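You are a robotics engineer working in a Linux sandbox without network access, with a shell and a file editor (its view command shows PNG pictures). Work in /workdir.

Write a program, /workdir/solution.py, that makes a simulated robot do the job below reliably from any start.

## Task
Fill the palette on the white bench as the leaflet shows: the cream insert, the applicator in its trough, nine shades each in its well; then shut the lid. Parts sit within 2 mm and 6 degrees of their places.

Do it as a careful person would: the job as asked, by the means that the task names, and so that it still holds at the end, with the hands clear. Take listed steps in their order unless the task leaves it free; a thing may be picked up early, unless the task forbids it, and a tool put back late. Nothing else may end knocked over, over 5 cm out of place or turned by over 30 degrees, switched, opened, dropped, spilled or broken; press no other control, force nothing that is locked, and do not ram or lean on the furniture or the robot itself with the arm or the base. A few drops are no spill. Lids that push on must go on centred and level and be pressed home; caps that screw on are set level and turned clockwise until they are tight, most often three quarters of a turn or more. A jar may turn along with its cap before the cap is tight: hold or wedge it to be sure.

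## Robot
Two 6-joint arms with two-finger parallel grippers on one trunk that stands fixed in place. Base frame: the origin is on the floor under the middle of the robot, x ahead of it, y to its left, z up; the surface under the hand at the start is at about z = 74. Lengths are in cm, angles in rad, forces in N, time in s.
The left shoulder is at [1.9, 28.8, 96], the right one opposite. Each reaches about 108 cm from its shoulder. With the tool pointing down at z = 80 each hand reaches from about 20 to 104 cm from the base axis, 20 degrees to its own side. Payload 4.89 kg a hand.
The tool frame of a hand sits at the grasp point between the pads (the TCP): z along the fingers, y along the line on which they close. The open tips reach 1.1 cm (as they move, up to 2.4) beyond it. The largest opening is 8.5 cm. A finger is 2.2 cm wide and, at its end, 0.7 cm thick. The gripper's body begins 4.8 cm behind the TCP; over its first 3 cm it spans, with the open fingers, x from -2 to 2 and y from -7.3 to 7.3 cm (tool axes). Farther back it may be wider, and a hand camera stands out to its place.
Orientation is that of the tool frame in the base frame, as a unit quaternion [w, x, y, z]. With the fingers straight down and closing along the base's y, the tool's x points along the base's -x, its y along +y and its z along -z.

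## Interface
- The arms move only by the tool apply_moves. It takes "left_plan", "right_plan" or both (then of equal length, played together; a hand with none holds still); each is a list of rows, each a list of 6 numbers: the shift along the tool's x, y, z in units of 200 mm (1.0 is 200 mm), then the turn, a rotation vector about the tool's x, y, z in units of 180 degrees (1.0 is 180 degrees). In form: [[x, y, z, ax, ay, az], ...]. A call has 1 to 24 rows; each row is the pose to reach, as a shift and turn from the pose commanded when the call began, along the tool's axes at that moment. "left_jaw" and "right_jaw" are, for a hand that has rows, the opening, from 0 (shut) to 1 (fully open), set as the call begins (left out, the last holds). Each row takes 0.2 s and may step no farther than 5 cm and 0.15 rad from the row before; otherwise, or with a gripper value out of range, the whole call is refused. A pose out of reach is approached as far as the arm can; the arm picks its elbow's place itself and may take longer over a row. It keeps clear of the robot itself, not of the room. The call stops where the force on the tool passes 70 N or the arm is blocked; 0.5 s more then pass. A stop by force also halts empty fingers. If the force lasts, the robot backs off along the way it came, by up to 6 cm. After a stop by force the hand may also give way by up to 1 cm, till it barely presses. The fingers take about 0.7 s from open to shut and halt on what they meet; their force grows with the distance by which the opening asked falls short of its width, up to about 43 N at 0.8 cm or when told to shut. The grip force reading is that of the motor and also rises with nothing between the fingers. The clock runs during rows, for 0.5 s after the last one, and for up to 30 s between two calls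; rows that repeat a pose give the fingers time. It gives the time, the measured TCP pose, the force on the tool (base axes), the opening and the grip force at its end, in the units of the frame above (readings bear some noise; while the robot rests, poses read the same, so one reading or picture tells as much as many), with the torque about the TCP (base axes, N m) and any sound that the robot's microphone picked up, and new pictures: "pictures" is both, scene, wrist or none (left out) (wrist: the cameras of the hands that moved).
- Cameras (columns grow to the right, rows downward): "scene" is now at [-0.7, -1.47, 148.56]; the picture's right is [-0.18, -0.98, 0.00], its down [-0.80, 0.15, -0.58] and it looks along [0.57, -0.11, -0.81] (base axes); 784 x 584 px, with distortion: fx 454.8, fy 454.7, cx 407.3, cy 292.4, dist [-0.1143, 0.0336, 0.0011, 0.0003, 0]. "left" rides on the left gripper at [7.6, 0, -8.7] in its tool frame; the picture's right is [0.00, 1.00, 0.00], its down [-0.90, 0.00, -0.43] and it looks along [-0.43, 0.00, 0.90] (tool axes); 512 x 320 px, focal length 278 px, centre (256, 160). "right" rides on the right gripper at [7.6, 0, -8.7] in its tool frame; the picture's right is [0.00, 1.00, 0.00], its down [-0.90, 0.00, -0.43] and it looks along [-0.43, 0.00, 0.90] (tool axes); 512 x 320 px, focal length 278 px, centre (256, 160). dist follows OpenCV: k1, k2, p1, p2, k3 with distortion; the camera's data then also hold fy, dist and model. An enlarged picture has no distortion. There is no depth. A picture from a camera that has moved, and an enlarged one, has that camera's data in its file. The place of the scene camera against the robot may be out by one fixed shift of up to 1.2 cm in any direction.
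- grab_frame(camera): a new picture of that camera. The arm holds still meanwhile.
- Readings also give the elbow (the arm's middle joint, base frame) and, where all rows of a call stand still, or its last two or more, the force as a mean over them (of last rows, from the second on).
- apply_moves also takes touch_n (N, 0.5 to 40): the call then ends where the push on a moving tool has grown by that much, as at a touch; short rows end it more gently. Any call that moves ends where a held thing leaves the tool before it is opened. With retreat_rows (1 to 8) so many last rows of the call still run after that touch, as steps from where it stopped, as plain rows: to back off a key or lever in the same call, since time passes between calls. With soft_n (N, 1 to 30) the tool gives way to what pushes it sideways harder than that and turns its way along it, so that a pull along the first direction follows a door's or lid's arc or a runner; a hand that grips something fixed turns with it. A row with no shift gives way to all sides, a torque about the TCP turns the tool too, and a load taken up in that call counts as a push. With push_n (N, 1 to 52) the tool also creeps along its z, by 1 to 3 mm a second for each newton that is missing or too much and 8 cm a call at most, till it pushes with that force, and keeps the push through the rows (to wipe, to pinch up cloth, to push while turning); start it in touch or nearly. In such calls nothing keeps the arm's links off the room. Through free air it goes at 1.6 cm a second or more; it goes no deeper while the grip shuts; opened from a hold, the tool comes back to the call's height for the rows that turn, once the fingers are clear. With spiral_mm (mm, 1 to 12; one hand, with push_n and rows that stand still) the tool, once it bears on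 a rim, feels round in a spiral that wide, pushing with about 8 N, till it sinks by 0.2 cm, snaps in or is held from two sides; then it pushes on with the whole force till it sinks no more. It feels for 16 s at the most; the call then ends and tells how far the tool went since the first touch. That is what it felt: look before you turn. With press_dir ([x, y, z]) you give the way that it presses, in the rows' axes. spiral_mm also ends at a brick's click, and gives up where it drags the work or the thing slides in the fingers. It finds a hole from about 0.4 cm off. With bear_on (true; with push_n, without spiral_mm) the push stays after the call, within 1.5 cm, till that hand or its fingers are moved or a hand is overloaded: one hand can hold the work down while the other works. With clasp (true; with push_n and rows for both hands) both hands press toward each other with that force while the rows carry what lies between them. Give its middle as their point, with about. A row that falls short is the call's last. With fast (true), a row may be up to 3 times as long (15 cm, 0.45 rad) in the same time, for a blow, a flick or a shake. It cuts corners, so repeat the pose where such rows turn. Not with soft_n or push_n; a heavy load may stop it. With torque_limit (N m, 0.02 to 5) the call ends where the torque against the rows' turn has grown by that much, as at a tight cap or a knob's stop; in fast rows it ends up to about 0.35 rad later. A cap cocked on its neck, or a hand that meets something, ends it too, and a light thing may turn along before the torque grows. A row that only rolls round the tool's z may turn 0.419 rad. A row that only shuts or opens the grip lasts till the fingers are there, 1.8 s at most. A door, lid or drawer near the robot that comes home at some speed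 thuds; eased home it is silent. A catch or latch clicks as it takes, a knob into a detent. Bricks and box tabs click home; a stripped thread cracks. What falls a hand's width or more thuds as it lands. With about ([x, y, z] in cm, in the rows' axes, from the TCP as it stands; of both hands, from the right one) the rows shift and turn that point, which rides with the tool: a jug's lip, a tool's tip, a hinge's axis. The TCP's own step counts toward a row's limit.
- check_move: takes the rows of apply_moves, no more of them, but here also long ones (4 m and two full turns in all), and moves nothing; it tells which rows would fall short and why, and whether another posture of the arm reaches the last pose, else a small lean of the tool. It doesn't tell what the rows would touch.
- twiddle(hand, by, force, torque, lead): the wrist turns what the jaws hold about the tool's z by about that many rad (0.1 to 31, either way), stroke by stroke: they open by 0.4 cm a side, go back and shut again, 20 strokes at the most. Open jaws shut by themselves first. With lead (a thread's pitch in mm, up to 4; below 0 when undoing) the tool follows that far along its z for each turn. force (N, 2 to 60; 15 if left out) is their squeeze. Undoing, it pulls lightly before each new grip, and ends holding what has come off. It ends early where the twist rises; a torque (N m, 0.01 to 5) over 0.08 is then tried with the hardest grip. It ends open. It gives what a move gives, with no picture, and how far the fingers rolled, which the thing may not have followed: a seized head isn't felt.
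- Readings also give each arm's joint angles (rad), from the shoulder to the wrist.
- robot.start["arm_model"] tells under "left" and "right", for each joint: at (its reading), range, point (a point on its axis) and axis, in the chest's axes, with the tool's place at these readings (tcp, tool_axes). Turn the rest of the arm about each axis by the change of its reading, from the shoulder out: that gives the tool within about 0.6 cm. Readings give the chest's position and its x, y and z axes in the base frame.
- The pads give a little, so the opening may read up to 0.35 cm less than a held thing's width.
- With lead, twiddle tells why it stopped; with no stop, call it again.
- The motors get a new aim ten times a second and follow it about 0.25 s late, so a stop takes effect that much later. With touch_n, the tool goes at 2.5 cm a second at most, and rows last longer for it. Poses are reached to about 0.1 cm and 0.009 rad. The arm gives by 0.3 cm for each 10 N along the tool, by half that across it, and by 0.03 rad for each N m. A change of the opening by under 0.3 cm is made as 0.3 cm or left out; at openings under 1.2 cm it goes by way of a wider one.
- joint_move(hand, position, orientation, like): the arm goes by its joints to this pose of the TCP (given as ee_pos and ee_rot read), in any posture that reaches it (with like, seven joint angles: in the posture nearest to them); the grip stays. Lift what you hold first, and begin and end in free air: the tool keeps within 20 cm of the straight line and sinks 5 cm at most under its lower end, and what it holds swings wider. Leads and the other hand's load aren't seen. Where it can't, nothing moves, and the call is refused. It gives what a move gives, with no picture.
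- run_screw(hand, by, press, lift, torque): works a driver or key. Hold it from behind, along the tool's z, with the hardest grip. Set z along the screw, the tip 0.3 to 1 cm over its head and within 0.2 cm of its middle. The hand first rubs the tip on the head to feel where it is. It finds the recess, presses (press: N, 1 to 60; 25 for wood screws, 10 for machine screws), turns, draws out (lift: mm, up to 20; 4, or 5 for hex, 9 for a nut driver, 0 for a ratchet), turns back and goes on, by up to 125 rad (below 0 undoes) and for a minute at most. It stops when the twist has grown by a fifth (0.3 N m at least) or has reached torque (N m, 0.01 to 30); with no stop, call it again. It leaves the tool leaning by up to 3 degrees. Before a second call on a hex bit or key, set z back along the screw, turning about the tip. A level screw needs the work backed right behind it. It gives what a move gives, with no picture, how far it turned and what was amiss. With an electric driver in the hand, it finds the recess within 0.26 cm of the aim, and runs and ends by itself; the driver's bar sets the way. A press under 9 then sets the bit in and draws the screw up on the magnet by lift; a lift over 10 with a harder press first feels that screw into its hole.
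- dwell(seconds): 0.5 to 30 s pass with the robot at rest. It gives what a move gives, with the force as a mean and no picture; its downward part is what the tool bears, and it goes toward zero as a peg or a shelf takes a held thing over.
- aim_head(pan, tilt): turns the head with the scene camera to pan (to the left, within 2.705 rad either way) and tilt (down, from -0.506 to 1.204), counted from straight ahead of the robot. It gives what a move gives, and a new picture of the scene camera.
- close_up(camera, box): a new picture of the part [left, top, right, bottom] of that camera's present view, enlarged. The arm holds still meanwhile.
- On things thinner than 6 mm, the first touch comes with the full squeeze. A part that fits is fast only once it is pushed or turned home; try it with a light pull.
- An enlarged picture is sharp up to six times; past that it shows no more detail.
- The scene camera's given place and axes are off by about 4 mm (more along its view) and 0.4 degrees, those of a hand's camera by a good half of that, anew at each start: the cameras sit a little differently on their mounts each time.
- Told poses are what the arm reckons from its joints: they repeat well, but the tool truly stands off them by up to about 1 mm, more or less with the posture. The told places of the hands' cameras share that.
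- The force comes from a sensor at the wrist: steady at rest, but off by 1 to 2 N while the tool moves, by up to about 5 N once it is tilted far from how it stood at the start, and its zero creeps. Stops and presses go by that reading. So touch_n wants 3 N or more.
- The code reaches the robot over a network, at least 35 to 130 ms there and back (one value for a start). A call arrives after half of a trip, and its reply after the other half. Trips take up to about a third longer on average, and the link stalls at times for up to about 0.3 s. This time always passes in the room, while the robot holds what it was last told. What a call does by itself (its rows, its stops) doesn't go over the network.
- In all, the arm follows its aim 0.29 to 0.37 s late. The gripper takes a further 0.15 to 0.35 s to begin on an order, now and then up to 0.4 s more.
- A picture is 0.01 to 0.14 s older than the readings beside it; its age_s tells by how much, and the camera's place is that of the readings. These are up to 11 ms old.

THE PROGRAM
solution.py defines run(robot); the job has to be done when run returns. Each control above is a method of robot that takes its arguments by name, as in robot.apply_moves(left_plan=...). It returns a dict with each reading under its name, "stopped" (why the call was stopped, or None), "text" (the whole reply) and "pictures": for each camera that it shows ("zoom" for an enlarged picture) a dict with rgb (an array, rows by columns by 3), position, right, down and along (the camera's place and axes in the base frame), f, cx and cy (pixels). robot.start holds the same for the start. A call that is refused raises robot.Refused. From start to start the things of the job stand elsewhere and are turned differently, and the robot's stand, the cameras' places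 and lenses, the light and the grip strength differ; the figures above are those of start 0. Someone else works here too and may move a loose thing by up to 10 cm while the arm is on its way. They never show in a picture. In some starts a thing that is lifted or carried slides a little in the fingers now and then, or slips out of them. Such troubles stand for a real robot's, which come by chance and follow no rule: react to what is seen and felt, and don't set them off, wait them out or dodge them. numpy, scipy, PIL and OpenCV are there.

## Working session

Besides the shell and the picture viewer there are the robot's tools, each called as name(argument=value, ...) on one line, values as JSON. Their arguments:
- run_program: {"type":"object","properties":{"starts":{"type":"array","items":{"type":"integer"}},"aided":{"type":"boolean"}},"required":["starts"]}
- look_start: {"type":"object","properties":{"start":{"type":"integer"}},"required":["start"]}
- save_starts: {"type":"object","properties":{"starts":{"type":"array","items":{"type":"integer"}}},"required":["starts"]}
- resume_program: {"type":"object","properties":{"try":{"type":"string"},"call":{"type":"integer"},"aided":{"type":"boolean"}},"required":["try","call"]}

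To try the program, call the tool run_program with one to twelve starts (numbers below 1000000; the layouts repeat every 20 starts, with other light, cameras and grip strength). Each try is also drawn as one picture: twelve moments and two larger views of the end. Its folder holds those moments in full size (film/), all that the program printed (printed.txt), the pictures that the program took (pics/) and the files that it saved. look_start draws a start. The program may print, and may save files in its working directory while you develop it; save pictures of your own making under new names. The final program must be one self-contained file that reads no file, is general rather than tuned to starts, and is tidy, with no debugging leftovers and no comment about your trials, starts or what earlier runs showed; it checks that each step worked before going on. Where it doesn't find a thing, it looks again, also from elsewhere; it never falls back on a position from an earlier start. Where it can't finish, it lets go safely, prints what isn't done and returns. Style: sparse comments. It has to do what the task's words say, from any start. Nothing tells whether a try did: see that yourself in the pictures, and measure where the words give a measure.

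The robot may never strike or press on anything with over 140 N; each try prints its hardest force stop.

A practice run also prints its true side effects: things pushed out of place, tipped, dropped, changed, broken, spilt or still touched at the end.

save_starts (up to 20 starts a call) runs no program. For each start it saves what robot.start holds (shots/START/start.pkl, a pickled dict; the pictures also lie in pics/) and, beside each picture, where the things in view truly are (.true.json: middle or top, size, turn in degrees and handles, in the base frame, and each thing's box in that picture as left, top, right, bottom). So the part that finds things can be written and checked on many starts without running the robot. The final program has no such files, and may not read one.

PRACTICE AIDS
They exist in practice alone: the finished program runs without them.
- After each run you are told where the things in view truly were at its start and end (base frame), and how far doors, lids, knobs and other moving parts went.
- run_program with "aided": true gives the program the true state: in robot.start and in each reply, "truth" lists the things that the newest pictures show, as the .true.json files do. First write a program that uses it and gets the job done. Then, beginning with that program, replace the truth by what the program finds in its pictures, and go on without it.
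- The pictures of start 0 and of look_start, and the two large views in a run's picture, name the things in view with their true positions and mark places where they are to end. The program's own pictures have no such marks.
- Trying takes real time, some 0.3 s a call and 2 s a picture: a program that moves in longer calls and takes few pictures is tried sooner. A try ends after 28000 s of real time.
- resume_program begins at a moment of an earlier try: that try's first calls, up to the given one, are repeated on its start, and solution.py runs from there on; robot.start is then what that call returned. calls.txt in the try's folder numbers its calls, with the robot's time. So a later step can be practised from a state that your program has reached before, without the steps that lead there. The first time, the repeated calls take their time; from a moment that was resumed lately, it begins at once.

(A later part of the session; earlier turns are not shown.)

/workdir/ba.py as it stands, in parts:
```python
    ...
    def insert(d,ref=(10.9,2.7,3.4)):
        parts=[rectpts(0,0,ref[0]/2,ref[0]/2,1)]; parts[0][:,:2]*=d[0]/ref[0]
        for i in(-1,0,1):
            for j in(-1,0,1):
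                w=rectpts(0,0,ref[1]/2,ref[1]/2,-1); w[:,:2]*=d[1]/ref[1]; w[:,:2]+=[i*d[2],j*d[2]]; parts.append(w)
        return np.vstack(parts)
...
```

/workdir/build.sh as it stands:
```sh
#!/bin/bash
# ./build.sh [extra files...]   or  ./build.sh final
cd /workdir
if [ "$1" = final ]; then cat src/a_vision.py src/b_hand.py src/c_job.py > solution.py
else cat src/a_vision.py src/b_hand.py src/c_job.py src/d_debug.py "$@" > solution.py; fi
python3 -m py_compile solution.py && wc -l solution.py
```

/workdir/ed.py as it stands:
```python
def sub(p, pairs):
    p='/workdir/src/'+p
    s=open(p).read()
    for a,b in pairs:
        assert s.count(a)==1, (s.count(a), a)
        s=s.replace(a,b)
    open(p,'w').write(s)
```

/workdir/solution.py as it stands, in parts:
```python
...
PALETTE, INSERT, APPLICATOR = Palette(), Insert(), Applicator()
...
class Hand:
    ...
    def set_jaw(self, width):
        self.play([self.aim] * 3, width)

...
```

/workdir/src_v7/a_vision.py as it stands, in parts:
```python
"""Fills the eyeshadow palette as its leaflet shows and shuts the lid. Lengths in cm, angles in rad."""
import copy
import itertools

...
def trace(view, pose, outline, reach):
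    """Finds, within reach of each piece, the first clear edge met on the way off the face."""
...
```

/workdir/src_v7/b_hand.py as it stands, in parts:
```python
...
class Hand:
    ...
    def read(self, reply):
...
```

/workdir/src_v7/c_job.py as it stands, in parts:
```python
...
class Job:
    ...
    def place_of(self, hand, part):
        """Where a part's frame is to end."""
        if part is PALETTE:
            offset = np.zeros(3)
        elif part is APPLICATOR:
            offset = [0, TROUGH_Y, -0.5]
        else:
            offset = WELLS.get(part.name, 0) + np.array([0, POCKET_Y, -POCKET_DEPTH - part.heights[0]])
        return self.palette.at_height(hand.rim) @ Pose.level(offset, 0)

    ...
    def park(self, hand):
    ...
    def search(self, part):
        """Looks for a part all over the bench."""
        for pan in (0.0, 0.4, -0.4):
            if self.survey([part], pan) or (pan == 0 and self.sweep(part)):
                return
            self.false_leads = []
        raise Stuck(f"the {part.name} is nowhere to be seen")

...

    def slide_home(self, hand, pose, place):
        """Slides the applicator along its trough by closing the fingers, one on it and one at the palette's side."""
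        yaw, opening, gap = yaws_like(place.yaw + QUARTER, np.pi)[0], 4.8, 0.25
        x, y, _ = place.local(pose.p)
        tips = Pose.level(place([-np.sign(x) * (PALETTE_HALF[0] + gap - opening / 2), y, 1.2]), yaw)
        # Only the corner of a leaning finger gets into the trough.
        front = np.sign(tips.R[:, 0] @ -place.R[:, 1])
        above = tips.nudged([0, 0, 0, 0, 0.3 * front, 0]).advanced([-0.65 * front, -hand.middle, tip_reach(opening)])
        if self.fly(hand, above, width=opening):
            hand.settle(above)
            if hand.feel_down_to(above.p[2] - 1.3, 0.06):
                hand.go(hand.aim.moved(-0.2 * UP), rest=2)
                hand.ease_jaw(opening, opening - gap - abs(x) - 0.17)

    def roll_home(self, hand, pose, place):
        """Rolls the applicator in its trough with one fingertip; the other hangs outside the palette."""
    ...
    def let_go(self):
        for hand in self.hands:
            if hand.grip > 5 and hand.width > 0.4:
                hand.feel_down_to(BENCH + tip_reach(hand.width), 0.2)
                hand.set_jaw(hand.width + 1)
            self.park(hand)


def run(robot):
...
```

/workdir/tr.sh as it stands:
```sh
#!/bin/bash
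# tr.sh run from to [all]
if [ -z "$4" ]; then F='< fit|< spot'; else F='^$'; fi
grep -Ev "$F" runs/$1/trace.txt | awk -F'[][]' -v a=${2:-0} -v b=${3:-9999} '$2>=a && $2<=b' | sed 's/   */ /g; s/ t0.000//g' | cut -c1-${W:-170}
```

```bash
cd /workdir; W=170 ./tr.sh 056_start120 140 215 | grep -E "check|settle|feel_to|jaw|slide_home" | grep -v "< slide_home" | tail -14; grep -h -A8 "> slide_home" runs/0[345]*/trace.txt | grep -c "> slide_home"; python3 - <<'EOF'
import glob,re,numpy as np
for f in sorted(glob.glob('/workdir/runs/0[345]*/trace.txt')):
    L=open(f).read().splitlines()
    for i,l in enumerate(L):
        m=re.search(r'> slide_home\s+(\w+) <(\S+) (\S+) \S+ y\S+ t\S+> <(\S+) (\S+) \S+ y(\S+) ',l)
        if not m: continue
        a=np.radians(float(m[6])); u=np.array([np.cos(a),np.sin(a)])
        x0=(np.array([float(m[2]),float(m[3])])-[float(m[4]),float(m[5])])@u
        nxt=None; jaws=[]
        for k in L[i+1:i+120]:
            if j:=re.search(r' jaw (\S+) -> (\S+) (\S+) lift (\S+)',k): jaws.append((j[2],j[3],j[4]))
            if c:=re.search(r'< check\s+\w+ applicator.*-> <(\S+) (\S+) ',k): nxt=np.array([float(c[1]),float(c[2])]); break
        if nxt is None: continue
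        st=[k for k in L[i+1:i+120] if 'is_seated' in k][0].split('->')[-1]
        print(f.split('/')[-2],m[1],'x0 %.2f moved %.2f'%(x0,(nxt-[float(m[2]),float(m[3])])@u),st,jaws)
EOF
```

```text
[176] < feel_to left <40.93 -8.33 76.83 y-36.4 t0.298> 0.06 -> True
[178] jaw 4.48 -> 4.51 1.60 lift 6.10 <40.99 -8.33 77.36 y-36.3 t0.301>
[179] jaw 4.16 -> 4.30 3.10 lift 6.40 <40.93 -8.33 77.40 y-36.2 t0.302>
[187] < check left applicator (V48 V49 V50) -> <43.46 -4.92 74.75 y-126.1>
[187] > slide_home left <43.46 -4.92 74.75 y-126.1> <43.35 -5.11 74.72 y-126.3>
[191] settle 2 [ 0.005 -0.014 -0.022 0.001 0. -0.001]
[192] < feel_to left <40.93 -8.34 76.83 y-36.3 t0.300> 0.06 -> True
[194] jaw 4.49 -> 4.58 2.10 lift 5.80 <40.99 -8.32 77.35 y-36.2 t0.301>
[195] jaw 4.17 -> 4.27 3.20 lift 7.20 <40.91 -8.32 77.39 y-36.2 t0.304>
[203] < check left applicator (V51 V52 V53) -> <43.48 -4.94 74.75 y-126.3>
[203] > slide_home left <43.48 -4.94 74.75 y-126.3> <43.38 -5.11 74.72 y-126.4>
[206] settle 1 [-0.011 -0.001 -0.007 -0.006 0. -0.001]
[207] < feel_to left <40.96 -8.36 76.83 y-36.4 t0.300> 0.06 -> True
[209] jaw 4.18 -> 4.30 3.80 lift 7.20 <40.97 -8.37 77.38 y-36.7 t0.303>
23
042_start104 right x0 0.17 moved -0.09  True [('4.32', '4.30', '7.00')]
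042_start116 right x0 -0.17 moved -0.05  True [('4.25', '2.90', '5.50')]
042_start116 right x0 -0.34 moved -0.10  True [('4.52', '4.50', '5.60'), ('4.08', '2.60', '5.00')]
042_start117 right x0 0.16 moved -0.02  True [('4.29', '2.40', '5.20')]
043_start116 right x0 -0.27 moved -0.07  True [('4.56', '3.10', '3.90'), ('4.22', '2.60', '4.80')]
043_start118 right x0 -0.16 moved 0.10  True [('4.32', '2.30', '6.80')]
044_start104 right x0 -0.23 moved 0.09  True [('4.56', '1.80', '6.60'), ('4.29', '4.70', '7.20')]
044_start104 right x0 0.27 moved -0.01  False [('4.56', '3.00', '7.00'), ('4.29', '3.90', '6.80')]
044_start104 right x0 0.17 moved -0.02  True [('4.32', '4.50', '7.50')]
044_start106 right x0 -0.28 moved -0.07  False [('4.57', '1.30', '4.60'), ('4.28', '4.30', '6.30')]
044_start106 right x0 -0.22 moved 0.11  True [('4.57', '2.10', '4.20'), ('4.36', '3.70', '5.70')]
044_start117 right x0 -0.15 moved 0.04  True [('4.35', '2.50', '4.70')]
044_start117 right x0 0.40 moved -0.41  False [('4.47', '0.90', '4.40'), ('4.05', '2.00', '4.90')]
044_start117 right x0 -0.17 moved -0.00  True [('4.29', '2.80', '4.70')]
044_start117 right x0 -0.24 moved 0.02  False [('4.53', '1.10', '3.60'), ('4.17', '2.00', '4.20')]
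044_start117 right x0 -0.17 moved 0.00  False [('4.32', '2.80', '4.90')]
044_start117 right x0 -0.13 moved 0.13  True [('4.32', '3.70', '4.60')]
052_start104 left x0 0.14 moved -0.04  True [('4.32', '4.00', '7.60')]
056_start120 left x0 -0.28 moved 0.02  False [('4.55', '1.60', '6.20'), ('4.17', '2.70', '7.10')]
056_start120 left x0 -0.23 moved 0.02  False [('4.55', '2.20', '5.50'), ('4.23', '3.30', '5.90')]
056_start120 left x0 -0.22 moved 0.02  False [('4.51', '1.60', '6.10'), ('4.30', '3.10', '6.40')]
056_start120 left x0 -0.22 moved 0.00  False [('4.58', '2.10', '5.80'), ('4.27', '3.20', '7.20')]
056_start120 left x0 -0.20 moved 0.16  True [('4.30', '3.80', '7.20')]
```

```bash
cd /workdir; cat > /tmp/e.py <<'EOF'
import sys; sys.path.insert(0,'/workdir')
from ed import sub
sub('c_job.py',[
('def slide_home(self, hand, pose, place):','def slide_home(self, hand, pose, place, play):'),
('opening - gap - abs(x) - 0.17)','opening - gap - abs(x) - play)'),
('''            if part is APPLICATOR:
                (self.roll_home if y > min(x, 0.12) else self.slide_home)(hand, pose, place)
''','''            if part is APPLICATOR and y > min(x, 0.12):
                self.roll_home(hand, pose, place)
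            elif part is APPLICATOR:
                self.slide_home(hand, pose, place, min(0.2 + 0.05 * nudges, 0.3))
'''),
])
EOF
python3 /tmp/e.py; ./build.sh final; python3 - <<'EOF'
import ast,re,collections
s=open('/workdir/solution.py').read(); t=ast.parse(s)
defs=set()
for n in ast.walk(t):
    if isinstance(n,(ast.FunctionDef,ast.ClassDef)): defs.add(n.name)
    if isinstance(n,ast.Name) and isinstance(n.ctx,ast.Store): defs.add(n.id)
    if isinstance(n,ast.Attribute) and isinstance(n.ctx,ast.Store): defs.add(n.attr)
    if isinstance(n,ast.arg): defs.add(n.arg)
used=collections.Counter()
for n in ast.walk(t):
    if isinstance(n,ast.Name) and isinstance(n.ctx,ast.Load): used[n.id]+=1
    if isinstance(n,ast.Attribute) and isinstance(n.ctx,ast.Load): used[n.attr]+=1
print([d for d in defs if not used[d]])
for f in ast.walk(t):
    if isinstance(f,ast.FunctionDef):
        loads={n.id for n in ast.walk(f) if isinstance(n,ast.Name) and isinstance(n.ctx,ast.Load)}
        st={n.id for n in ast.walk(f) if isinstance(n,ast.Name) and isinstance(n.ctx,ast.Store)}|{a.arg for a in f.args.args}
        u=st-loads-{'_','self'}
        if u: print(f.name,u)
print(max(map(len,s.splitlines())), sum(l.strip().startswith('#') for l in s.splitlines()))
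EOF
sed -n 300,313p src/c_job.py
```

```text
1596 solution.py
['_', '__matmul__', '__call__', 'run']
119 23
        for yaw, shift in itertools.product(yaws, shifts):
            along = spin(UP * yaw)[:, 0] @ uphill
            tips = Pose.leaning(pose.p, yaw, swing).advanced([shift + 0.4 * along, -hand.middle, -depth])
            goal = tips.advanced(UP * tip_reach(part.width))
            gap = lid_gap(palette, [goal.moved(UP * rise) for rise in (0, 2.5, 5.5)], hand_boxes(part.opening))
            ground = tips(footprints(part.opening))
            clutter = np.concatenate([[0.0], *(view.roughness(ground) for view in views)]).mean()
            tried = sum(np.exp(-apart(goal.p, old.p) ** 2) for old in missed if abs(wrap(yaw - old.yaw, np.pi)) < 0.5)
            cost = 0.3 * abs(yaw) + 0.6 * abs(shift) + 4 * (uphill @ uphill - along ** 2) + 15 * clutter + 3 * tried
            rated.append((cost + (gap < 1.2) + 3 * in_rim(palette.local(ground)).any(), gap, goal))
        rated.sort(key=lambda grip: grip[0])
        return [goal for cost, gap, goal in rated if gap > 0.4 and cost < rated[0][0] + 3.5]

    def rails_bearing(self, insert):
```

```bash
cd /workdir; cat > /tmp/e.py <<'EOF'
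import sys; sys.path.insert(0,'/workdir')
from ed import sub
sub('a_vision.py',[('import copy\n','import contextlib\nimport copy\n')])
sub('c_job.py',[
('''                hand.set_jaw(hand.width + 1)
            self.park(hand)
''','''                hand.set_jaw(hand.width + 1)
            with contextlib.suppress(Stuck):
                self.park(hand)
'''),
])
EOF
python3 /tmp/e.py; ./build.sh final; rm -rf src_v8; cp -r src src_v8; cp solution.py final_v8.py; ls runs/056_start120
```

```text
1598 solution.py
calls.txt
film
film.png
pics
printed.txt
solution.py
trace.txt
views.pkl
```

run_program(starts=[200,201,202,203,204,205,206,207,208,209])

```text
start 200: the program ran to its end; ended at 1140 s after 650 calls; force stops 0; side effects: none; picture: runs/057_start200/film.png
truly, at the start (base frame, cm): papaya palette middle [48.0, -8.3, 74.6], turned -127.0 degrees; nine well insert middle [59.9, -35.1, 75.4], turned -90.0 degrees; square ivory matte pan middle [42.1, 27.3, 75.5], turned -85.0 degrees; round peach metallic pan middle [50.5, -35.1, 75.5], turned -90.0 degrees; square lemon shimmer pan middle [44.5, -28.3, 75.5], turned -90.0 degrees; square pink metallic pan middle [49.2, 14.3, 75.5], turned -85.0 degrees; round coral red matte pan middle [42.7, 20.6, 75.5], turned -85.0 degrees; square marigold satin pan middle [44.4, -41.9, 75.5], turned -90.0 degrees; square lilac matte pan middle [48.1, 27.8, 75.5], turned -85.0 degrees; round berry glitter pan middle [50.5, -28.3, 75.5], turned -90.0 degrees; round cocoa satin pan middle [43.2, 13.8, 75.5], turned -85.0 degrees; sponge applicator middle [58.3, 21.8, 75.6], turned -175.0 degrees; square lagoon matte pan middle [50.4, -41.9, 75.5], turned -90.0 degrees; right eyeshadow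 tray middle [54.1, -35.1, 74.6], turned -90.0 degrees; square fern shimmer pan middle [48.6, 21.0, 75.5], turned -85.0 degrees; left eyeshadow tray middle [52.2, 21.3, 74.8], turned -85.0 degrees
truly, at the end (base frame, cm): papaya palette middle [48.3, -7.7, 74.6], turned -127.0 degrees; nine well insert middle [49.1, -8.3, 74.9], turned 142.0 degrees; square ivory matte pan middle [53.8, -7.7, 74.9], turned -38.0 degrees; round peach metallic pan middle [51.8, -10.3, 74.9], turned -127.0 degrees; square lemon shimmer pan middle [49.7, -13.0, 74.9], turned -127.0 degrees; square pink metallic pan middle [51.1, -5.6, 74.9], turned -128.0 degrees; round coral red matte pan middle [49.0, -8.3, 74.9], turned -127.0 degrees; square marigold satin pan middle [47.1, -11.0, 74.9], turned -127.0 degrees; square lilac matte pan middle [48.5, -3.4, 74.9], turned -128.0 degrees; round berry glitter pan middle [46.3, -6.2, 74.9], turned -128.0 degrees; round cocoa satin pan middle [44.4, -8.9, 74.9], turned -128.0 degrees; sponge applicator middle [43.6, -4.2, 74.7], turned -39.0 degrees; square lagoon matte pan middle [50.4, -41.9, 75.5], turned -90.0 degrees; right eyeshadow tray middle [54.1, -35.1, 74.6], turned -90.0 degrees; round cobalt metallic pan middle [44.5, -35.1, 75.5], turned -90.0 degrees
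truly, parts that move: papaya palette lid turns from 0 (shut) to 140 (open) degrees: 140 at the start, -0 to 140 on the way, -0 at the end

start 201: the program ran to its end; ended at 1301 s after 711 calls; force stops 0; side effects: none; picture: runs/057_start201/film.png
truly, at the start (base frame, cm): papaya palette middle [42.5, -9.0, 74.6], turned -174.0 degrees; nine well insert middle [56.2, -34.3, 75.4], turned -86.0 degrees; square ivory matte pan middle [44.3, 30.7, 75.5], turned -95.0 degrees; round peach metallic pan middle [46.8, -35.0, 75.5], turned -86.0 degrees; square lemon shimmer pan middle [40.4, -28.6, 75.5], turned -86.0 degrees; square pink metallic pan middle [49.2, 16.7, 75.5], turned -95.0 degrees; round coral red matte pan middle [43.8, 24.0, 75.5], turned -95.0 degrees; square marigold satin pan middle [41.3, -42.1, 75.5], turned -86.0 degrees; square lilac matte pan middle [50.3, 30.3, 75.5], turned -95.0 degrees; round berry glitter pan middle [46.4, -28.2, 75.5], turned -86.0 degrees; round cocoa satin pan middle [43.2, 17.2, 75.5], turned -95.0 degrees; sponge applicator middle [59.4, 22.7, 75.6], turned 175.0 degrees; square lagoon matte pan middle [47.3, -41.7, 75.5], turned -86.0 degrees; papaya palette lid middle [43.8, -21.8, 79.7], turned to 140.0 degrees (shut 0.0, open 140.0); right eyeshadow tray middle [50.4, -34.7, 74.6], turned -86.0 degrees; round cobalt metallic pan middle [40.8, -35.4, 75.5], turned -86.0 degrees
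truly, at the end (base frame, cm): papaya palette middle [42.4, -5.2, 74.6], turned -164.0 degrees; nine well insert middle [42.7, -6.2, 74.9], turned -164.0 degrees; square ivory matte pan middle [46.9, -8.6, 74.9], turned -75.0 degrees; round peach metallic pan middle [43.6, -9.5, 74.9], turned -129.0 degrees; square lemon shimmer pan middle [40.3, -10.3, 74.9], turned -165.0 degrees; square pink metallic pan middle [46.0, -5.2, 74.9], turned 16.0 degrees; round coral red matte pan middle [42.6, -6.1, 74.9], turned -77.0 degrees; square marigold satin pan middle [39.3, -7.0, 74.9], turned -75.0 degrees; square lilac matte pan middle [45.0, -2.0, 74.9], turned -75.0 degrees; round berry glitter pan middle [41.8, -2.8, 74.9], turned -165.0 degrees; round cocoa satin pan middle [38.6, -3.9, 74.9], turned -76.0 degrees; sponge applicator middle [40.7, 0.4, 74.7], turned 106.0 degrees; square lagoon matte pan middle [47.3, -41.7, 75.5], turned -86.0 degrees; right eyeshadow tray middle [50.4, -34.7, 74.6], turned -86.0 degrees; round cobalt metallic pan middle [40.8, -35.4, 75.5], turned -86.0 degrees; square fern shimmer pan middle [49.8, 23.5, 75.5], turned -95.0 degrees
truly, parts that move: papaya palette lid turns from 0 (shut) to 140 (open) degrees: 140 at the start, -0 to 140 on the way, -0 at the end

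start 202: the program ran to its end; ended at 894 s after 511 calls; force stops 0; side effects: none; picture: runs/057_start202/film.png
truly, at the start (base frame, cm): papaya palette middle [70.0, -5.7, 74.6], turned -154.0 degrees; nine well insert middle [73.2, -32.1, 75.4], turned -83.0 degrees; square ivory matte pan middle [56.4, 29.0, 75.5], turned -83.0 degrees; round peach metallic pan middle [63.8, -33.3, 75.5], turned -83.0 degrees; square lemon shimmer pan middle [57.0, -27.3, 75.5], turned -83.0 degrees; square pink metallic pan middle [64.1, 16.2, 75.5], turned -83.0 degrees; round coral red matte pan middle [57.3, 22.2, 75.5], turned -83.0 degrees; square marigold satin pan middle [58.7, -40.8, 75.5], turned -83.0 degrees; square lilac matte pan middle [62.4, 29.7, 75.5], turned -83.0 degrees; round berry glitter pan middle [63.0, -26.5, 75.5], turned -83.0 degrees; round cocoa satin pan middle [58.1, 15.5, 75.5], turned -83.0 degrees; sponge applicator middle [72.8, 24.1, 75.6], turned -173.0 degrees; round cobalt metallic pan middle [57.9, -34.0, 75.5], turned -83.0 degrees; square lagoon matte pan middle [64.7, -40.0, 75.5], turned -83.0 degrees; right eyeshadow tray middle [67.4, -32.8, 74.6], turned -83.0 degrees; square fern shimmer pan middle [63.2, 23.0, 75.5], turned -83.0 degrees
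truly, at the end (base frame, cm): papaya palette middle [70.0, -5.7, 74.6], turned -154.0 degrees; nine well insert middle [70.5, -6.7, 74.9], turned -154.0 degrees; square ivory matte pan middle [74.9, -8.2, 74.9], turned -64.0 degrees; round peach metallic pan middle [72.0, -9.7, 74.9], turned -56.0 degrees; square lemon shimmer pan middle [68.9, -11.2, 74.9], turned -64.0 degrees; square pink metallic pan middle [73.4, -5.2, 74.9], turned -64.0 degrees; round coral red matte pan middle [70.4, -6.6, 74.9], turned -57.0 degrees; square marigold satin pan middle [67.4, -8.2, 74.9], turned -64.0 degrees; square lilac matte pan middle [72.0, -2.2, 74.9], turned -64.0 degrees; round berry glitter pan middle [69.0, -3.6, 74.9], turned -64.0 degrees; round cocoa satin pan middle [65.9, -5.1, 74.9], turned -58.0 degrees; sponge applicator middle [67.4, -0.5, 74.7], turned -64.0 degrees; square lagoon matte pan middle [64.7, -40.0, 75.5], turned -83.0 degrees; round cobalt metallic pan middle [57.9, -34.0, 75.5], turned -83.0 degrees; right eyeshadow tray middle [67.4, -32.8, 74.6], turned -83.0 degrees
truly, parts that move: papaya palette lid turns from 0 (shut) to 140 (open) degrees: 140 at the start, -0 to 140 on the way, -0 at the end

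start 203: the program ran to its end; ended at 1532 s after 824 calls; force stops 0; side effects: none; picture: runs/057_start203/film.png
truly, at the start (base frame, cm): papaya palette middle [50.3, -0.6, 74.6], turned -12.0 degrees; nine well insert middle [59.7, -25.4, 75.4], turned -91.0 degrees; square ivory matte pan middle [46.7, 33.6, 75.5], turned -81.0 degrees; round peach metallic pan middle [50.3, -25.3, 75.5], turned -91.0 degrees; square lemon shimmer pan middle [44.4, -18.4, 75.5], turned -91.0 degrees; square pink metallic pan middle [54.7, 21.1, 75.5], turned -81.0 degrees; round coral red matte pan middle [47.8, 26.9, 75.5], turned -81.0 degrees; square marigold satin pan middle [44.3, -32.0, 75.5], turned -91.0 degrees; square lilac matte pan middle [52.7, 34.5, 75.5], turned -81.0 degrees; round berry glitter pan middle [50.4, -18.5, 75.5], turned -91.0 degrees; round cocoa satin pan middle [48.8, 20.2, 75.5], turned -81.0 degrees; sponge applicator middle [63.3, 29.3, 75.6], turned -171.0 degrees; square lagoon matte pan middle [50.3, -32.1, 75.5], turned -91.0 degrees; left eyeshadow tray middle [57.3, 28.3, 74.8], turned -81.0 degrees; square fern shimmer pan middle [53.7, 27.8, 75.5], turned -81.0 degrees; right eyeshadow tray middle [53.9, -25.3, 74.6], turned -91.0 degrees
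truly, at the end (base frame, cm): papaya palette middle [50.9, -1.4, 74.6], turned -23.0 degrees; nine well insert middle [51.3, -0.5, 74.9], turned 157.0 degrees; square ivory matte pan middle [49.5, 4.0, 74.9], turned -113.0 degrees; round peach metallic pan middle [52.6, 2.6, 74.9], turned -113.0 degrees; square lemon shimmer pan middle [55.7, 1.3, 74.9], turned -113.0 degrees; square pink metallic pan middle [48.2, 0.7, 74.9], turned -23.0 degrees; round coral red matte pan middle [51.3, -0.4, 74.9], turned -105.0 degrees; square marigold satin pan middle [54.5, -1.7, 74.9], turned -112.0 degrees; square lilac matte pan middle [46.9, -2.4, 74.9], turned -112.0 degrees; round berry glitter pan middle [50.0, -3.6, 74.9], turned -113.0 degrees; round cocoa satin pan middle [53.1, -4.9, 74.9], turned -92.0 degrees; sponge applicator middle [48.6, -6.7, 74.7], turned -113.0 degrees; square lagoon matte pan middle [50.3, -32.1, 75.5], turned -91.0 degrees; square fern shimmer pan middle [53.7, 27.8, 75.5], turned -81.0 degrees; left eyeshadow tray middle [57.2, 28.3, 74.8], turned -81.0 degrees; right eyeshadow tray middle [53.9, -25.3, 74.6], turned -91.0 degrees
truly, parts that move: papaya palette lid turns from 0 (shut) to 140 (open) degrees: 140 at the start, -0 to 140 on the way, -0 at the end

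start 204: the program ran to its end; ended at 843 s after 484 calls; force stops 0; side effects: none; picture: runs/057_start204/film.png
truly, at the start (base frame, cm): papaya palette middle [47.7, -8.7, 74.6], turned -90.0 degrees; nine well insert middle [62.4, -33.0, 75.4], turned -81.0 degrees; square ivory matte pan middle [43.3, 24.1, 75.5], turned -79.0 degrees; round peach metallic pan middle [53.1, -34.5, 75.5], turned -81.0 degrees; square lemon shimmer pan middle [46.1, -28.8, 75.5], turned -81.0 degrees; square pink metallic pan middle [51.8, 12.0, 75.5], turned -79.0 degrees; round coral red matte pan middle [44.6, 17.5, 75.5], turned -79.0 degrees; square marigold satin pan middle [48.3, -42.2, 75.5], turned -81.0 degrees; square lilac matte pan middle [49.2, 25.3, 75.5], turned -79.0 degrees; round berry glitter pan middle [52.0, -27.8, 75.5], turned -81.0 degrees; round cocoa satin pan middle [45.9, 10.8, 75.5], turned -79.0 degrees; sponge applicator middle [60.0, 20.5, 75.6], turned -169.0 degrees; square lagoon matte pan middle [54.3, -41.2, 75.5], turned -81.0 degrees; papaya palette lid middle [60.6, -8.8, 79.7], turned to 140.0 degrees (shut 0.0, open 140.0); round cobalt metallic pan middle [47.2, -35.5, 75.5], turned -81.0 degrees; square fern shimmer pan middle [50.5, 18.6, 75.5], turned -79.0 degrees
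truly, at the end (base frame, cm): papaya palette middle [47.6, -8.7, 74.6], turned -91.0 degrees; nine well insert middle [48.6, -8.7, 74.9], turned -1.0 degrees; square ivory matte pan middle [52.1, -5.4, 74.9], turned -91.0 degrees; round peach metallic pan middle [52.1, -8.7, 74.9], turned -81.0 degrees; square lemon shimmer pan middle [51.9, -12.1, 74.9], turned -90.0 degrees; square pink metallic pan middle [48.6, -5.3, 74.9], turned -90.0 degrees; round coral red matte pan middle [48.6, -8.8, 74.9], turned -78.0 degrees; square marigold satin pan middle [48.6, -12.2, 74.9], turned -90.0 degrees; square lilac matte pan middle [45.3, -5.3, 74.9], turned -91.0 degrees; round berry glitter pan middle [45.3, -8.6, 74.9], turned -81.0 degrees; round cocoa satin pan middle [45.1, -12.1, 74.9], turned -78.0 degrees; sponge applicator middle [41.9, -8.7, 74.7], turned 0.0 degrees; square lagoon matte pan middle [54.3, -41.2, 75.5], turned -81.0 degrees; round cobalt metallic pan middle [47.2, -35.5, 75.5], turned -81.0 degrees; right eyeshadow tray middle [56.7, -33.9, 74.6], turned -81.0 degrees
truly, parts that move: papaya palette lid turns from 0 (shut) to 140 (open) degrees: 140 at the start, -0 to 140 on the way, -0 at the end

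start 205: the program ran to its end; ended at 996 s after 555 calls; force stops 0; side effects: none; picture: runs/057_start205/film.png
truly, at the start (base frame, cm): papaya palette middle [65.7, -12.9, 74.6], turned 71.0 degrees; nine well insert middle [66.3, -40.0, 75.4], turned -99.0 degrees; square ivory matte pan middle [50.5, 22.4, 75.5], turned -95.0 degrees; round peach metallic pan middle [57.0, -38.6, 75.5], turned -99.0 degrees; square lemon shimmer pan middle [52.1, -31.0, 75.5], turned -99.0 degrees; square pink metallic pan middle [55.3, 8.3, 75.5], turned -95.0 degrees; round coral red matte pan middle [49.9, 15.6, 75.5], turned -95.0 degrees; square marigold satin pan middle [50.1, -44.4, 75.5], turned -99.0 degrees; square lilac matte pan middle [56.4, 21.9, 75.5], turned -95.0 degrees; round berry glitter pan middle [58.0, -31.9, 75.5], turned -99.0 degrees; round cocoa satin pan middle [49.4, 8.8, 75.5], turned -95.0 degrees; sponge applicator middle [65.5, 14.3, 75.6], turned 175.0 degrees; round cobalt metallic pan middle [51.1, -37.7, 75.5], turned -99.0 degrees; square lagoon matte pan middle [56.0, -45.3, 75.5], turned -99.0 degrees; right eyeshadow tray middle [60.6, -39.1, 74.6], turned -99.0 degrees; papaya palette lid middle [53.4, -8.8, 79.7], turned to 140.0 degrees (shut 0.0, open 140.0)
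truly, at the end (base frame, cm): papaya palette middle [65.7, -12.9, 74.6], turned 71.0 degrees; nine well insert middle [64.7, -12.6, 74.9], turned 161.0 degrees; square ivory matte pan middle [60.5, -14.8, 74.9], turned 161.0 degrees; round peach metallic pan middle [61.6, -11.4, 74.9], turned -115.0 degrees; square lemon shimmer pan middle [62.6, -8.3, 74.9], turned -109.0 degrees; square pink metallic pan middle [63.7, -15.7, 74.9], turned -109.0 degrees; round coral red matte pan middle [64.7, -12.6, 74.9], turned -110.0 degrees; square marigold satin pan middle [65.9, -9.4, 74.9], turned -108.0 degrees; square lilac matte pan middle [66.9, -17.0, 74.9], turned -109.0 degrees; round berry glitter pan middle [67.9, -13.6, 74.9], turned -117.0 degrees; round cocoa satin pan middle [69.0, -10.4, 74.9], turned -109.0 degrees; sponge applicator middle [71.1, -14.8, 74.7], turned 161.0 degrees; square lagoon matte pan middle [56.0, -45.3, 75.5], turned -99.0 degrees; round cobalt metallic pan middle [51.1, -37.7, 75.5], turned -99.0 degrees; right eyeshadow tray middle [60.6, -39.1, 74.6], turned -99.0 degrees
truly, parts that move: papaya palette lid turns from 0 (shut) to 140 (open) degrees: 140 at the start, -0 to 140 on the way, -0 at the end

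start 206: the program ran to its end; ended at 853 s after 512 calls; force stops 0; side effects: none; picture: runs/057_start206/film.png
truly, at the start (base frame, cm): papaya palette middle [50.5, -3.1, 74.6], turned -86.0 degrees; nine well insert middle [54.7, -32.6, 75.4], turned -85.0 degrees; square ivory matte pan middle [39.5, 29.1, 75.5], turned -89.0 degrees; round peach metallic pan middle [45.4, -33.4, 75.5], turned -85.0 degrees; square lemon shimmer pan middle [38.8, -27.1, 75.5], turned -85.0 degrees; square pink metallic pan middle [45.7, 15.7, 75.5], turned -89.0 degrees; round coral red matte pan middle [39.6, 22.3, 75.5], turned -89.0 degrees; square marigold satin pan middle [40.0, -40.7, 75.5], turned -85.0 degrees; square lilac matte pan middle [45.5, 29.3, 75.5], turned -89.0 degrees; round berry glitter pan middle [44.8, -26.6, 75.5], turned -85.0 degrees; round cocoa satin pan middle [39.7, 15.5, 75.5], turned -89.0 degrees; sponge applicator middle [55.3, 22.6, 75.6], turned -179.0 degrees; papaya palette lid middle [63.4, -2.2, 79.7], turned to 140.0 degrees (shut 0.0, open 140.0); square fern shimmer pan middle [45.6, 22.5, 75.5], turned -89.0 degrees; left eyeshadow tray middle [49.2, 22.5, 74.8], turned -89.0 degrees; leaflet middle [78.6, -11.9, 87.3], turned -88.0 degrees
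truly, at the end (base frame, cm): papaya palette middle [50.5, -3.1, 74.6], turned -86.0 degrees; nine well insert middle [51.5, -3.0, 74.9], turned 4.0 degrees; square ivory matte pan middle [54.7, 0.6, 74.9], turned -86.0 degrees; round peach metallic pan middle [54.9, -2.7, 74.9], turned -84.0 degrees; square lemon shimmer pan middle [55.2, -6.2, 74.9], turned -85.0 degrees; square pink metallic pan middle [51.3, 0.4, 74.9], turned -86.0 degrees; round coral red matte pan middle [51.4, -3.1, 74.9], turned -86.0 degrees; square marigold satin pan middle [51.7, -6.4, 74.9], turned -86.0 degrees; square lilac matte pan middle [47.9, 0.1, 74.9], turned -86.0 degrees; round berry glitter pan middle [48.1, -3.3, 74.9], turned -85.0 degrees; round cocoa satin pan middle [48.4, -6.6, 74.9], turned -86.0 degrees; sponge applicator middle [44.8, -3.5, 74.7], turned -176.0 degrees; square lagoon matte pan middle [46.0, -40.1, 75.5], turned -85.0 degrees; right eyeshadow tray middle [49.0, -33.1, 74.6], turned -85.0 degrees; round cobalt metallic pan middle [39.4, -33.9, 75.5], turned -85.0 degrees
truly, parts that move: papaya palette lid turns from 0 (shut) to 140 (open) degrees: 140 at the start, -0 to 140 on the way, -0 at the end

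start 207: the program ran to its end; ended at 1183 s after 653 calls; force stops 0; side effects: none; picture: runs/057_start207/film.png
truly, at the start (base frame, cm): papaya palette middle [58.0, -12.7, 74.6], turned 60.0 degrees; nine well insert middle [62.5, -41.8, 75.4], turned -102.0 degrees; square ivory matte pan middle [48.1, 26.9, 75.5], turned -104.0 degrees; round peach metallic pan middle [53.3, -39.8, 75.5], turned -102.0 degrees; square lemon shimmer pan middle [48.9, -31.9, 75.5], turned -102.0 degrees; square pink metallic pan middle [50.6, 12.2, 75.5], turned -104.0 degrees; round coral red matte pan middle [46.4, 20.3, 75.5], turned -104.0 degrees; square marigold satin pan middle [46.0, -45.2, 75.5], turned -102.0 degrees; square lilac matte pan middle [53.9, 25.4, 75.5], turned -104.0 degrees; round berry glitter pan middle [54.7, -33.2, 75.5], turned -102.0 degrees; round cocoa satin pan middle [44.8, 13.7, 75.5], turned -104.0 degrees; sponge applicator middle [61.7, 16.5, 75.6], turned 166.0 degrees; square lagoon matte pan middle [51.8, -46.4, 75.5], turned -102.0 degrees; right eyeshadow tray middle [56.8, -40.6, 74.6], turned -102.0 degrees; round cobalt metallic pan middle [47.4, -38.5, 75.5], turned -102.0 degrees; papaya palette lid middle [46.8, -6.2, 79.7], turned to 140.0 degrees (shut 0.0, open 140.0)
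truly, at the end (base frame, cm): papaya palette middle [58.2, -12.5, 74.6], turned 60.0 degrees; nine well insert middle [57.3, -11.9, 74.9], turned 150.0 degrees; square ivory matte pan middle [52.7, -13.2, 74.9], turned 150.0 degrees; round peach metallic pan middle [54.3, -10.2, 74.9], turned -136.0 degrees; square lemon shimmer pan middle [56.1, -7.3, 74.9], turned -120.0 degrees; square pink metallic pan middle [55.7, -14.8, 74.9], turned -120.0 degrees; round coral red matte pan middle [57.3, -11.9, 74.9], turned -134.0 degrees; square marigold satin pan middle [59.1, -8.9, 74.9], turned -120.0 degrees; square lilac matte pan middle [58.6, -16.5, 74.9], turned -120.0 degrees; round berry glitter pan middle [60.3, -13.6, 74.9], turned -135.0 degrees; round cocoa satin pan middle [62.0, -10.6, 74.9], turned -134.0 degrees; sponge applicator middle [63.2, -15.5, 74.7], turned 149.0 degrees; square lagoon matte pan middle [51.8, -46.4, 75.5], turned -102.0 degrees; round cobalt metallic pan middle [47.4, -38.5, 75.5], turned -102.0 degrees; right eyeshadow tray middle [56.8, -40.6, 74.6], turned -102.0 degrees
truly, parts that move: papaya palette lid turns from 0 (shut) to 140 (open) degrees: 140 at the start, -0 to 140 on the way, -0 at the end

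start 208: the program ran to its end; ended at 879 s after 528 calls; force stops 0; side effects: none; picture: runs/057_start208/film.png
truly, at the start (base frame, cm): papaya palette middle [67.5, 3.2, 74.6], turned -116.0 degrees; nine well insert middle [73.6, -25.1, 75.4], turned -90.0 degrees; square ivory matte pan middle [55.1, 38.5, 75.5], turned -96.0 degrees; round peach metallic pan middle [64.2, -25.1, 75.5], turned -90.0 degrees; square lemon shimmer pan middle [58.2, -18.4, 75.5], turned -90.0 degrees; square pink metallic pan middle [59.7, 24.3, 75.5], turned -96.0 degrees; round coral red matte pan middle [54.4, 31.7, 75.5], turned -96.0 degrees; square marigold satin pan middle [58.2, -32.0, 75.5], turned -90.0 degrees; square lilac matte pan middle [61.1, 37.8, 75.5], turned -96.0 degrees; round berry glitter pan middle [64.2, -18.3, 75.5], turned -90.0 degrees; round cocoa satin pan middle [53.7, 24.9, 75.5], turned -96.0 degrees; sponge applicator middle [70.0, 30.1, 75.6], turned 174.0 degrees; round cobalt metallic pan middle [58.2, -25.2, 75.5], turned -90.0 degrees; square lagoon matte pan middle [64.2, -31.9, 75.5], turned -90.0 degrees; right eyeshadow tray middle [67.8, -25.1, 74.6], turned -90.0 degrees; square fern shimmer pan middle [60.4, 31.1, 75.5], turned -96.0 degrees
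truly, at the end (base frame, cm): papaya palette middle [67.4, 3.3, 74.6], turned -116.0 degrees; nine well insert middle [68.3, 2.8, 74.9], turned -25.0 degrees; square ivory matte pan middle [72.8, 4.4, 74.9], turned 155.0 degrees; round peach metallic pan middle [71.4, 1.4, 74.9], turned -115.0 degrees; square lemon shimmer pan middle [69.9, -1.6, 74.9], turned -115.0 degrees; square pink metallic pan middle [69.7, 5.9, 74.9], turned -116.0 degrees; round coral red matte pan middle [68.3, 2.8, 74.9], turned -121.0 degrees; square marigold satin pan middle [66.9, -0.2, 74.9], turned -116.0 degrees; square lilac matte pan middle [66.7, 7.4, 74.9], turned -115.0 degrees; round berry glitter pan middle [65.2, 4.3, 74.9], turned -115.0 degrees; round cocoa satin pan middle [63.9, 1.2, 74.9], turned -117.0 degrees; sponge applicator middle [62.2, 5.7, 74.7], turned 154.0 degrees; square fern shimmer pan middle [60.4, 31.1, 75.5], turned -96.0 degrees; square lagoon matte pan middle [64.2, -31.9, 75.5], turned -90.0 degrees; left eyeshadow tray middle [64.0, 30.7, 74.8], turned -96.0 degrees; round cobalt metallic pan middle [58.2, -25.2, 75.5], turned -90.0 degrees
truly, parts that move: papaya palette lid turns from 0 (shut) to 140 (open) degrees: 140 at the start, -0 to 140 on the way, -0 at the end

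start 209: the program ran to its end; ended at 1410 s after 749 calls; force stops 0; side effects: none; picture: runs/057_start209/film.png
truly, at the start (base frame, cm): papaya palette middle [52.7, -10.1, 74.6], turned -13.0 degrees; nine well insert middle [62.1, -35.3, 75.4], turned -92.0 degrees; square ivory matte pan middle [45.5, 22.1, 75.5], turned -88.0 degrees; round peach metallic pan middle [52.7, -35.0, 75.5], turned -92.0 degrees; square lemon shimmer pan middle [46.9, -28.1, 75.5], turned -92.0 degrees; square pink metallic pan middle [52.0, 8.8, 75.5], turned -88.0 degrees; round coral red matte pan middle [45.7, 15.3, 75.5], turned -88.0 degrees; square marigold satin pan middle [46.5, -41.7, 75.5], turned -92.0 degrees; square lilac matte pan middle [51.5, 22.4, 75.5], turned -88.0 degrees; round berry glitter pan middle [52.9, -28.2, 75.5], turned -92.0 degrees; round cocoa satin pan middle [46.0, 8.5, 75.5], turned -88.0 degrees; sponge applicator middle [61.4, 15.9, 75.6], turned -178.0 degrees; square lagoon matte pan middle [52.5, -41.8, 75.5], turned -92.0 degrees; round cobalt metallic pan middle [46.7, -34.9, 75.5], turned -92.0 degrees; papaya palette lid middle [55.5, 2.5, 79.7], turned to 140.0 degrees (shut 0.0, open 140.0); right eyeshadow tray middle [56.3, -35.1, 74.6], turned -92.0 degrees
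truly, at the end (base frame, cm): papaya palette middle [49.5, -13.4, 74.6], turned -13.0 degrees; nine well insert middle [49.7, -12.3, 74.9], turned 167.0 degrees; square ivory matte pan middle [47.2, -8.2, 74.9], turned -102.0 degrees; round peach metallic pan middle [50.5, -9.1, 74.9], turned -103.0 degrees; square lemon shimmer pan middle [53.9, -9.7, 74.9], turned -103.0 degrees; square pink metallic pan middle [46.3, -11.6, 74.9], turned -13.0 degrees; round coral red matte pan middle [49.7, -12.3, 74.9], turned -103.0 degrees; square marigold satin pan middle [53.0, -13.0, 74.9], turned -103.0 degrees; square lilac matte pan middle [45.7, -15.0, 74.9], turned -103.0 degrees; round berry glitter pan middle [48.9, -15.6, 74.9], turned -102.0 degrees; round cocoa satin pan middle [52.3, -16.3, 74.9], turned -68.0 degrees; sponge applicator middle [48.1, -18.9, 74.7], turned -104.0 degrees; square lagoon matte pan middle [52.6, -42.6, 75.5], turned -91.0 degrees; round cobalt metallic pan middle [46.7, -35.6, 75.5], turned -91.0 degrees; right eyeshadow tray middle [56.3, -35.9, 74.6], turned -91.0 degrees
truly, parts that move: papaya palette lid turns from 0 (shut) to 140 (open) degrees: 140 at the start, -0 to 140 on the way, -0 at the end
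```

```bash
cd /workdir; cmp solution.py runs/057_start200/solution.py && echo same; ls runs/057_start200 runs/057_start200/film; for d in runs/057*; do echo $d printed: $(wc -c < $d/printed.txt); done; head -c 900 runs/057_start203/calls.txt; echo; grep -il "left the tool\|thud" runs/057*/calls.txt
```

```text
same
runs/057_start200:
calls.txt
film
film.png
pics
printed.txt
solution.py

runs/057_start200/film:
00_0s.png
01_35s.png
02_84s.png
03_136s.png
04_189s.png
05_270s.png
06_378s.png
07_522s.png
08_686s.png
09_850s.png
10_991s.png
11_1140s.png
runs/057_start200 printed: 0
runs/057_start201 printed: 0
runs/057_start202 printed: 0
runs/057_start203 printed: 0
runs/057_start204 printed: 0
runs/057_start205 printed: 0
runs/057_start206 printed: 0
runs/057_start207 printed: 0
runs/057_start208 printed: 0
runs/057_start209 printed: 0
1 0.1 s grab_frame
2 0.3 s grab_frame
3 3.1 s apply_moves
4 5.0 s apply_moves
5 6.2 s aim_head
6 6.4 s close_up
7 6.6 s close_up
8 6.8 s close_up
9 13.4 s apply_moves
10 13.5 s close_up
11 15.8 s apply_moves
12 15.9 s close_up
13 21.4 s apply_moves
14 21.5 s close_up
15 23.7 s apply_moves
16 23.9 s close_up
17 25.9 s apply_moves
18 26.0 s close_up
19 29.6 s apply_moves
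20 33.5 s apply_moves
21 33.6 s grab_frame
22 39.0 s apply_moves
23 44.1 s apply_moves
24 47.2 s apply_moves
25 49.0 s apply_moves
26 53.0 s apply_moves
27 53.2 s grab_frame
28 54.4 s apply_moves
29 58.6 s apply_moves
30 58.7 s close_up
31 62.5 s apply_moves
32 62.7 s close_up
33 66.5 s apply_moves
34 66.7 s close_up
35 69.8 s apply_moves
36 70.0 s close_up
37 76.2 s apply_moves
38 78.2 s apply_moves
39 83.0 s apply_moves
40 83.2 s close_up
41 84.5 s apply_moves
42 87.7 s apply_moves
43 89.5 s apply_moves
44 89.7 s close_u
```

View /workdir/runs/057_start203/film.png

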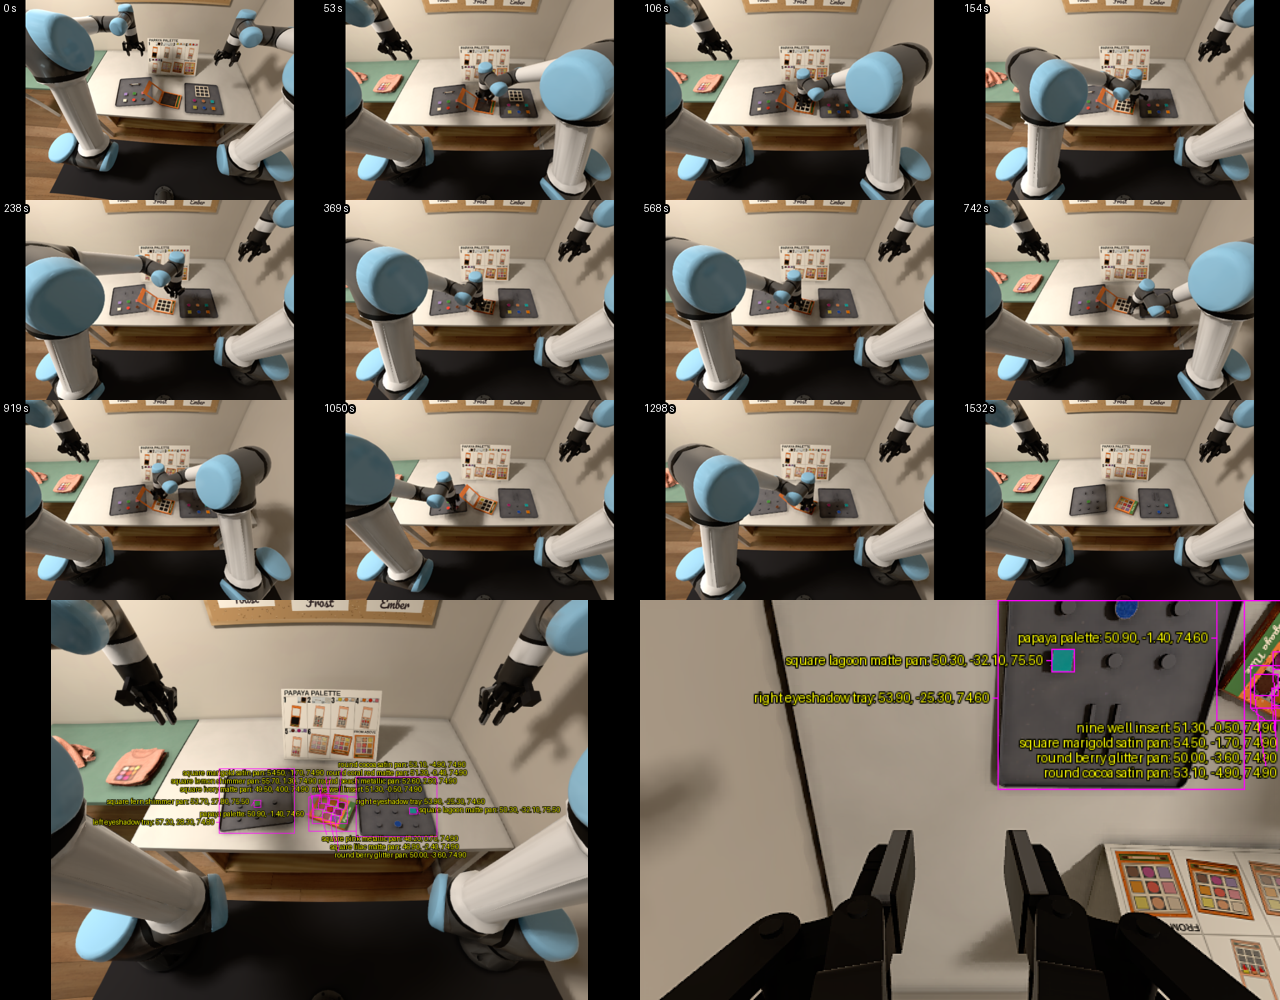

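```bash
cd /workdir; cat > chk.py <<'EOF'
import sys, numpy as np
W = [(-3.4,4.45),(0,4.45),(3.4,4.45),(-3.4,1.05),(0,1.05),(3.4,1.05),(-3.4,-2.35),(0,-2.35),(3.4,-2.35)]
want = np.array([(0,1.05)] + W + [(0,-5.75)])
names = 'ins ivo pea lem pin cor mar lil ber coc app'.split()
for line in open(sys.argv[1]):
    start, *v = line.split(); v = np.array(v, float); pal, yaw, pts = v[:2], v[2], v[3:].reshape(-1, 2)
    best = None
    for dy in np.linspace(-.5, .5, 11):
        for dx in (-.05, 0, .05):
            for dz in (-.05, 0, .05):
                a = np.radians(yaw + dy); R = np.array([[np.cos(a), -np.sin(a)], [np.sin(a), np.cos(a)]])
                e = np.hypot(*((pts - pal - [dx, dz]) @ R - want).T)
                if dy == dx == dz == 0 or (abs(dy) < 1e-9 and dx == dz == 0): raw = e
                if best is None or (e ** 2).sum() < (best ** 2).sum(): best = e
    print(start, 'as printed: worst %s %.2f' % (names[raw.argmax()], raw.max()), '| palette pose within its rounding: worst %s %.2f, app %.2f' % (names[best.argmax()], best.max(), best[-1]))
EOF
cat > r057.txt <<'EOF'
200 48.3 -7.7 -127 49.1 -8.3 53.8 -7.7 51.8 -10.3 49.7 -13.0 51.1 -5.6 49.0 -8.3 47.1 -11.0 48.5 -3.4 46.3 -6.2 44.4 -8.9 43.6 -4.2
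201 42.4 -5.2 -164 42.7 -6.2 46.9 -8.6 43.6 -9.5 40.3 -10.3 46.0 -5.2 42.6 -6.1 39.3 -7.0 45.0 -2.0 41.8 -2.8 38.6 -3.9 40.7 0.4
202 70.0 -5.7 -154 70.5 -6.7 74.9 -8.2 72.0 -9.7 68.9 -11.2 73.4 -5.2 70.4 -6.6 67.4 -8.2 72.0 -2.2 69.0 -3.6 65.9 -5.1 67.4 -0.5
203 50.9 -1.4 -23 51.3 -0.5 49.5 4.0 52.6 2.6 55.7 1.3 48.2 0.7 51.3 -0.4 54.5 -1.7 46.9 -2.4 50.0 -3.6 53.1 -4.9 48.6 -6.7
204 47.6 -8.7 -91 48.6 -8.7 52.1 -5.4 52.1 -8.7 51.9 -12.1 48.6 -5.3 48.6 -8.8 48.6 -12.2 45.3 -5.3 45.3 -8.6 45.1 -12.1 41.9 -8.7
205 65.7 -12.9 71 64.7 -12.6 60.5 -14.8 61.6 -11.4 62.6 -8.3 63.7 -15.7 64.7 -12.6 65.9 -9.4 66.9 -17.0 67.9 -13.6 69.0 -10.4 71.1 -14.8
206 50.5 -3.1 -86 51.5 -3.0 54.7 0.6 54.9 -2.7 55.2 -6.2 51.3 0.4 51.4 -3.1 51.7 -6.4 47.9 0.1 48.1 -3.3 48.4 -6.6 44.8 -3.5
207 58.2 -12.5 60 57.3 -11.9 52.7 -13.2 54.3 -10.2 56.1 -7.3 55.7 -14.8 57.3 -11.9 59.1 -8.9 58.6 -16.5 60.3 -13.6 62.0 -10.6 63.2 -15.5
208 67.4 3.3 -116 68.3 2.8 72.8 4.4 71.4 1.4 69.9 -1.6 69.7 5.9 68.3 2.8 66.9 -0.2 66.7 7.4 65.2 4.3 63.9 1.2 62.2 5.7
209 49.5 -13.4 -13 49.7 -12.3 47.2 -8.2 50.5 -9.1 53.9 -9.7 46.3 -11.6 49.7 -12.3 53.0 -13.0 45.7 -15.0 48.9 -15.6 52.3 -16.3 48.1 -18.9
EOF
python3 chk.py r057.txt; ls runs/057_start209/pics | head -8; ls runs/057_start209/pics | wc -l; cut -d' ' -f4- runs/057_start209/calls.txt | sort | uniq -c; cat runs/057_start209/pics/$(ls runs/057_start209/pics | grep json | sed -n 30p)
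```

```text
200 as printed: worst lil 0.17 | palette pose within its rounding: worst lil 0.14, app 0.07
201 as printed: worst mar 0.19 | palette pose within its rounding: worst app 0.15, app 0.15
202 as printed: worst pin 0.13 | palette pose within its rounding: worst lil 0.12, app 0.04
203 as printed: worst pin 0.20 | palette pose within its rounding: worst pin 0.13, app 0.11
204 as printed: worst lem 0.12 | palette pose within its rounding: worst lem 0.12, app 0.09
205 as printed: worst ivo 0.18 | palette pose within its rounding: worst lil 0.13, app 0.11
206 as printed: worst cor 0.16 | palette pose within its rounding: worst cor 0.12, app 0.09
207 as printed: worst mar 0.17 | palette pose within its rounding: worst app 0.17, app 0.17
208 as printed: worst pin 0.13 | palette pose within its rounding: worst coc 0.14, app 0.09
209 as printed: worst coc 0.16 | palette pose within its rounding: worst app 0.14, app 0.14
000_left.json
000_left.png
000_right.json
000_right.png
000_scene.json
000_scene.png
001_left.json
001_left.png
374
      1 aim_head
    565 apply_moves
    146 close_up
     37 grab_frame
{"position": [61.16, 23.41, 88.68], "right": [0.9995, 0.0301, 0.0005], "down": [0.0271, -0.9046, 0.4254], "along": [0.0133, -0.4252, -0.905], "f": 399.1, "cx": 255.3, "cy": 128.4, "age_s": 0.032}
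```

```bash
cd /workdir; cmp solution.py final_v8.py && ./build.sh
```

```text
1696 solution.py
```

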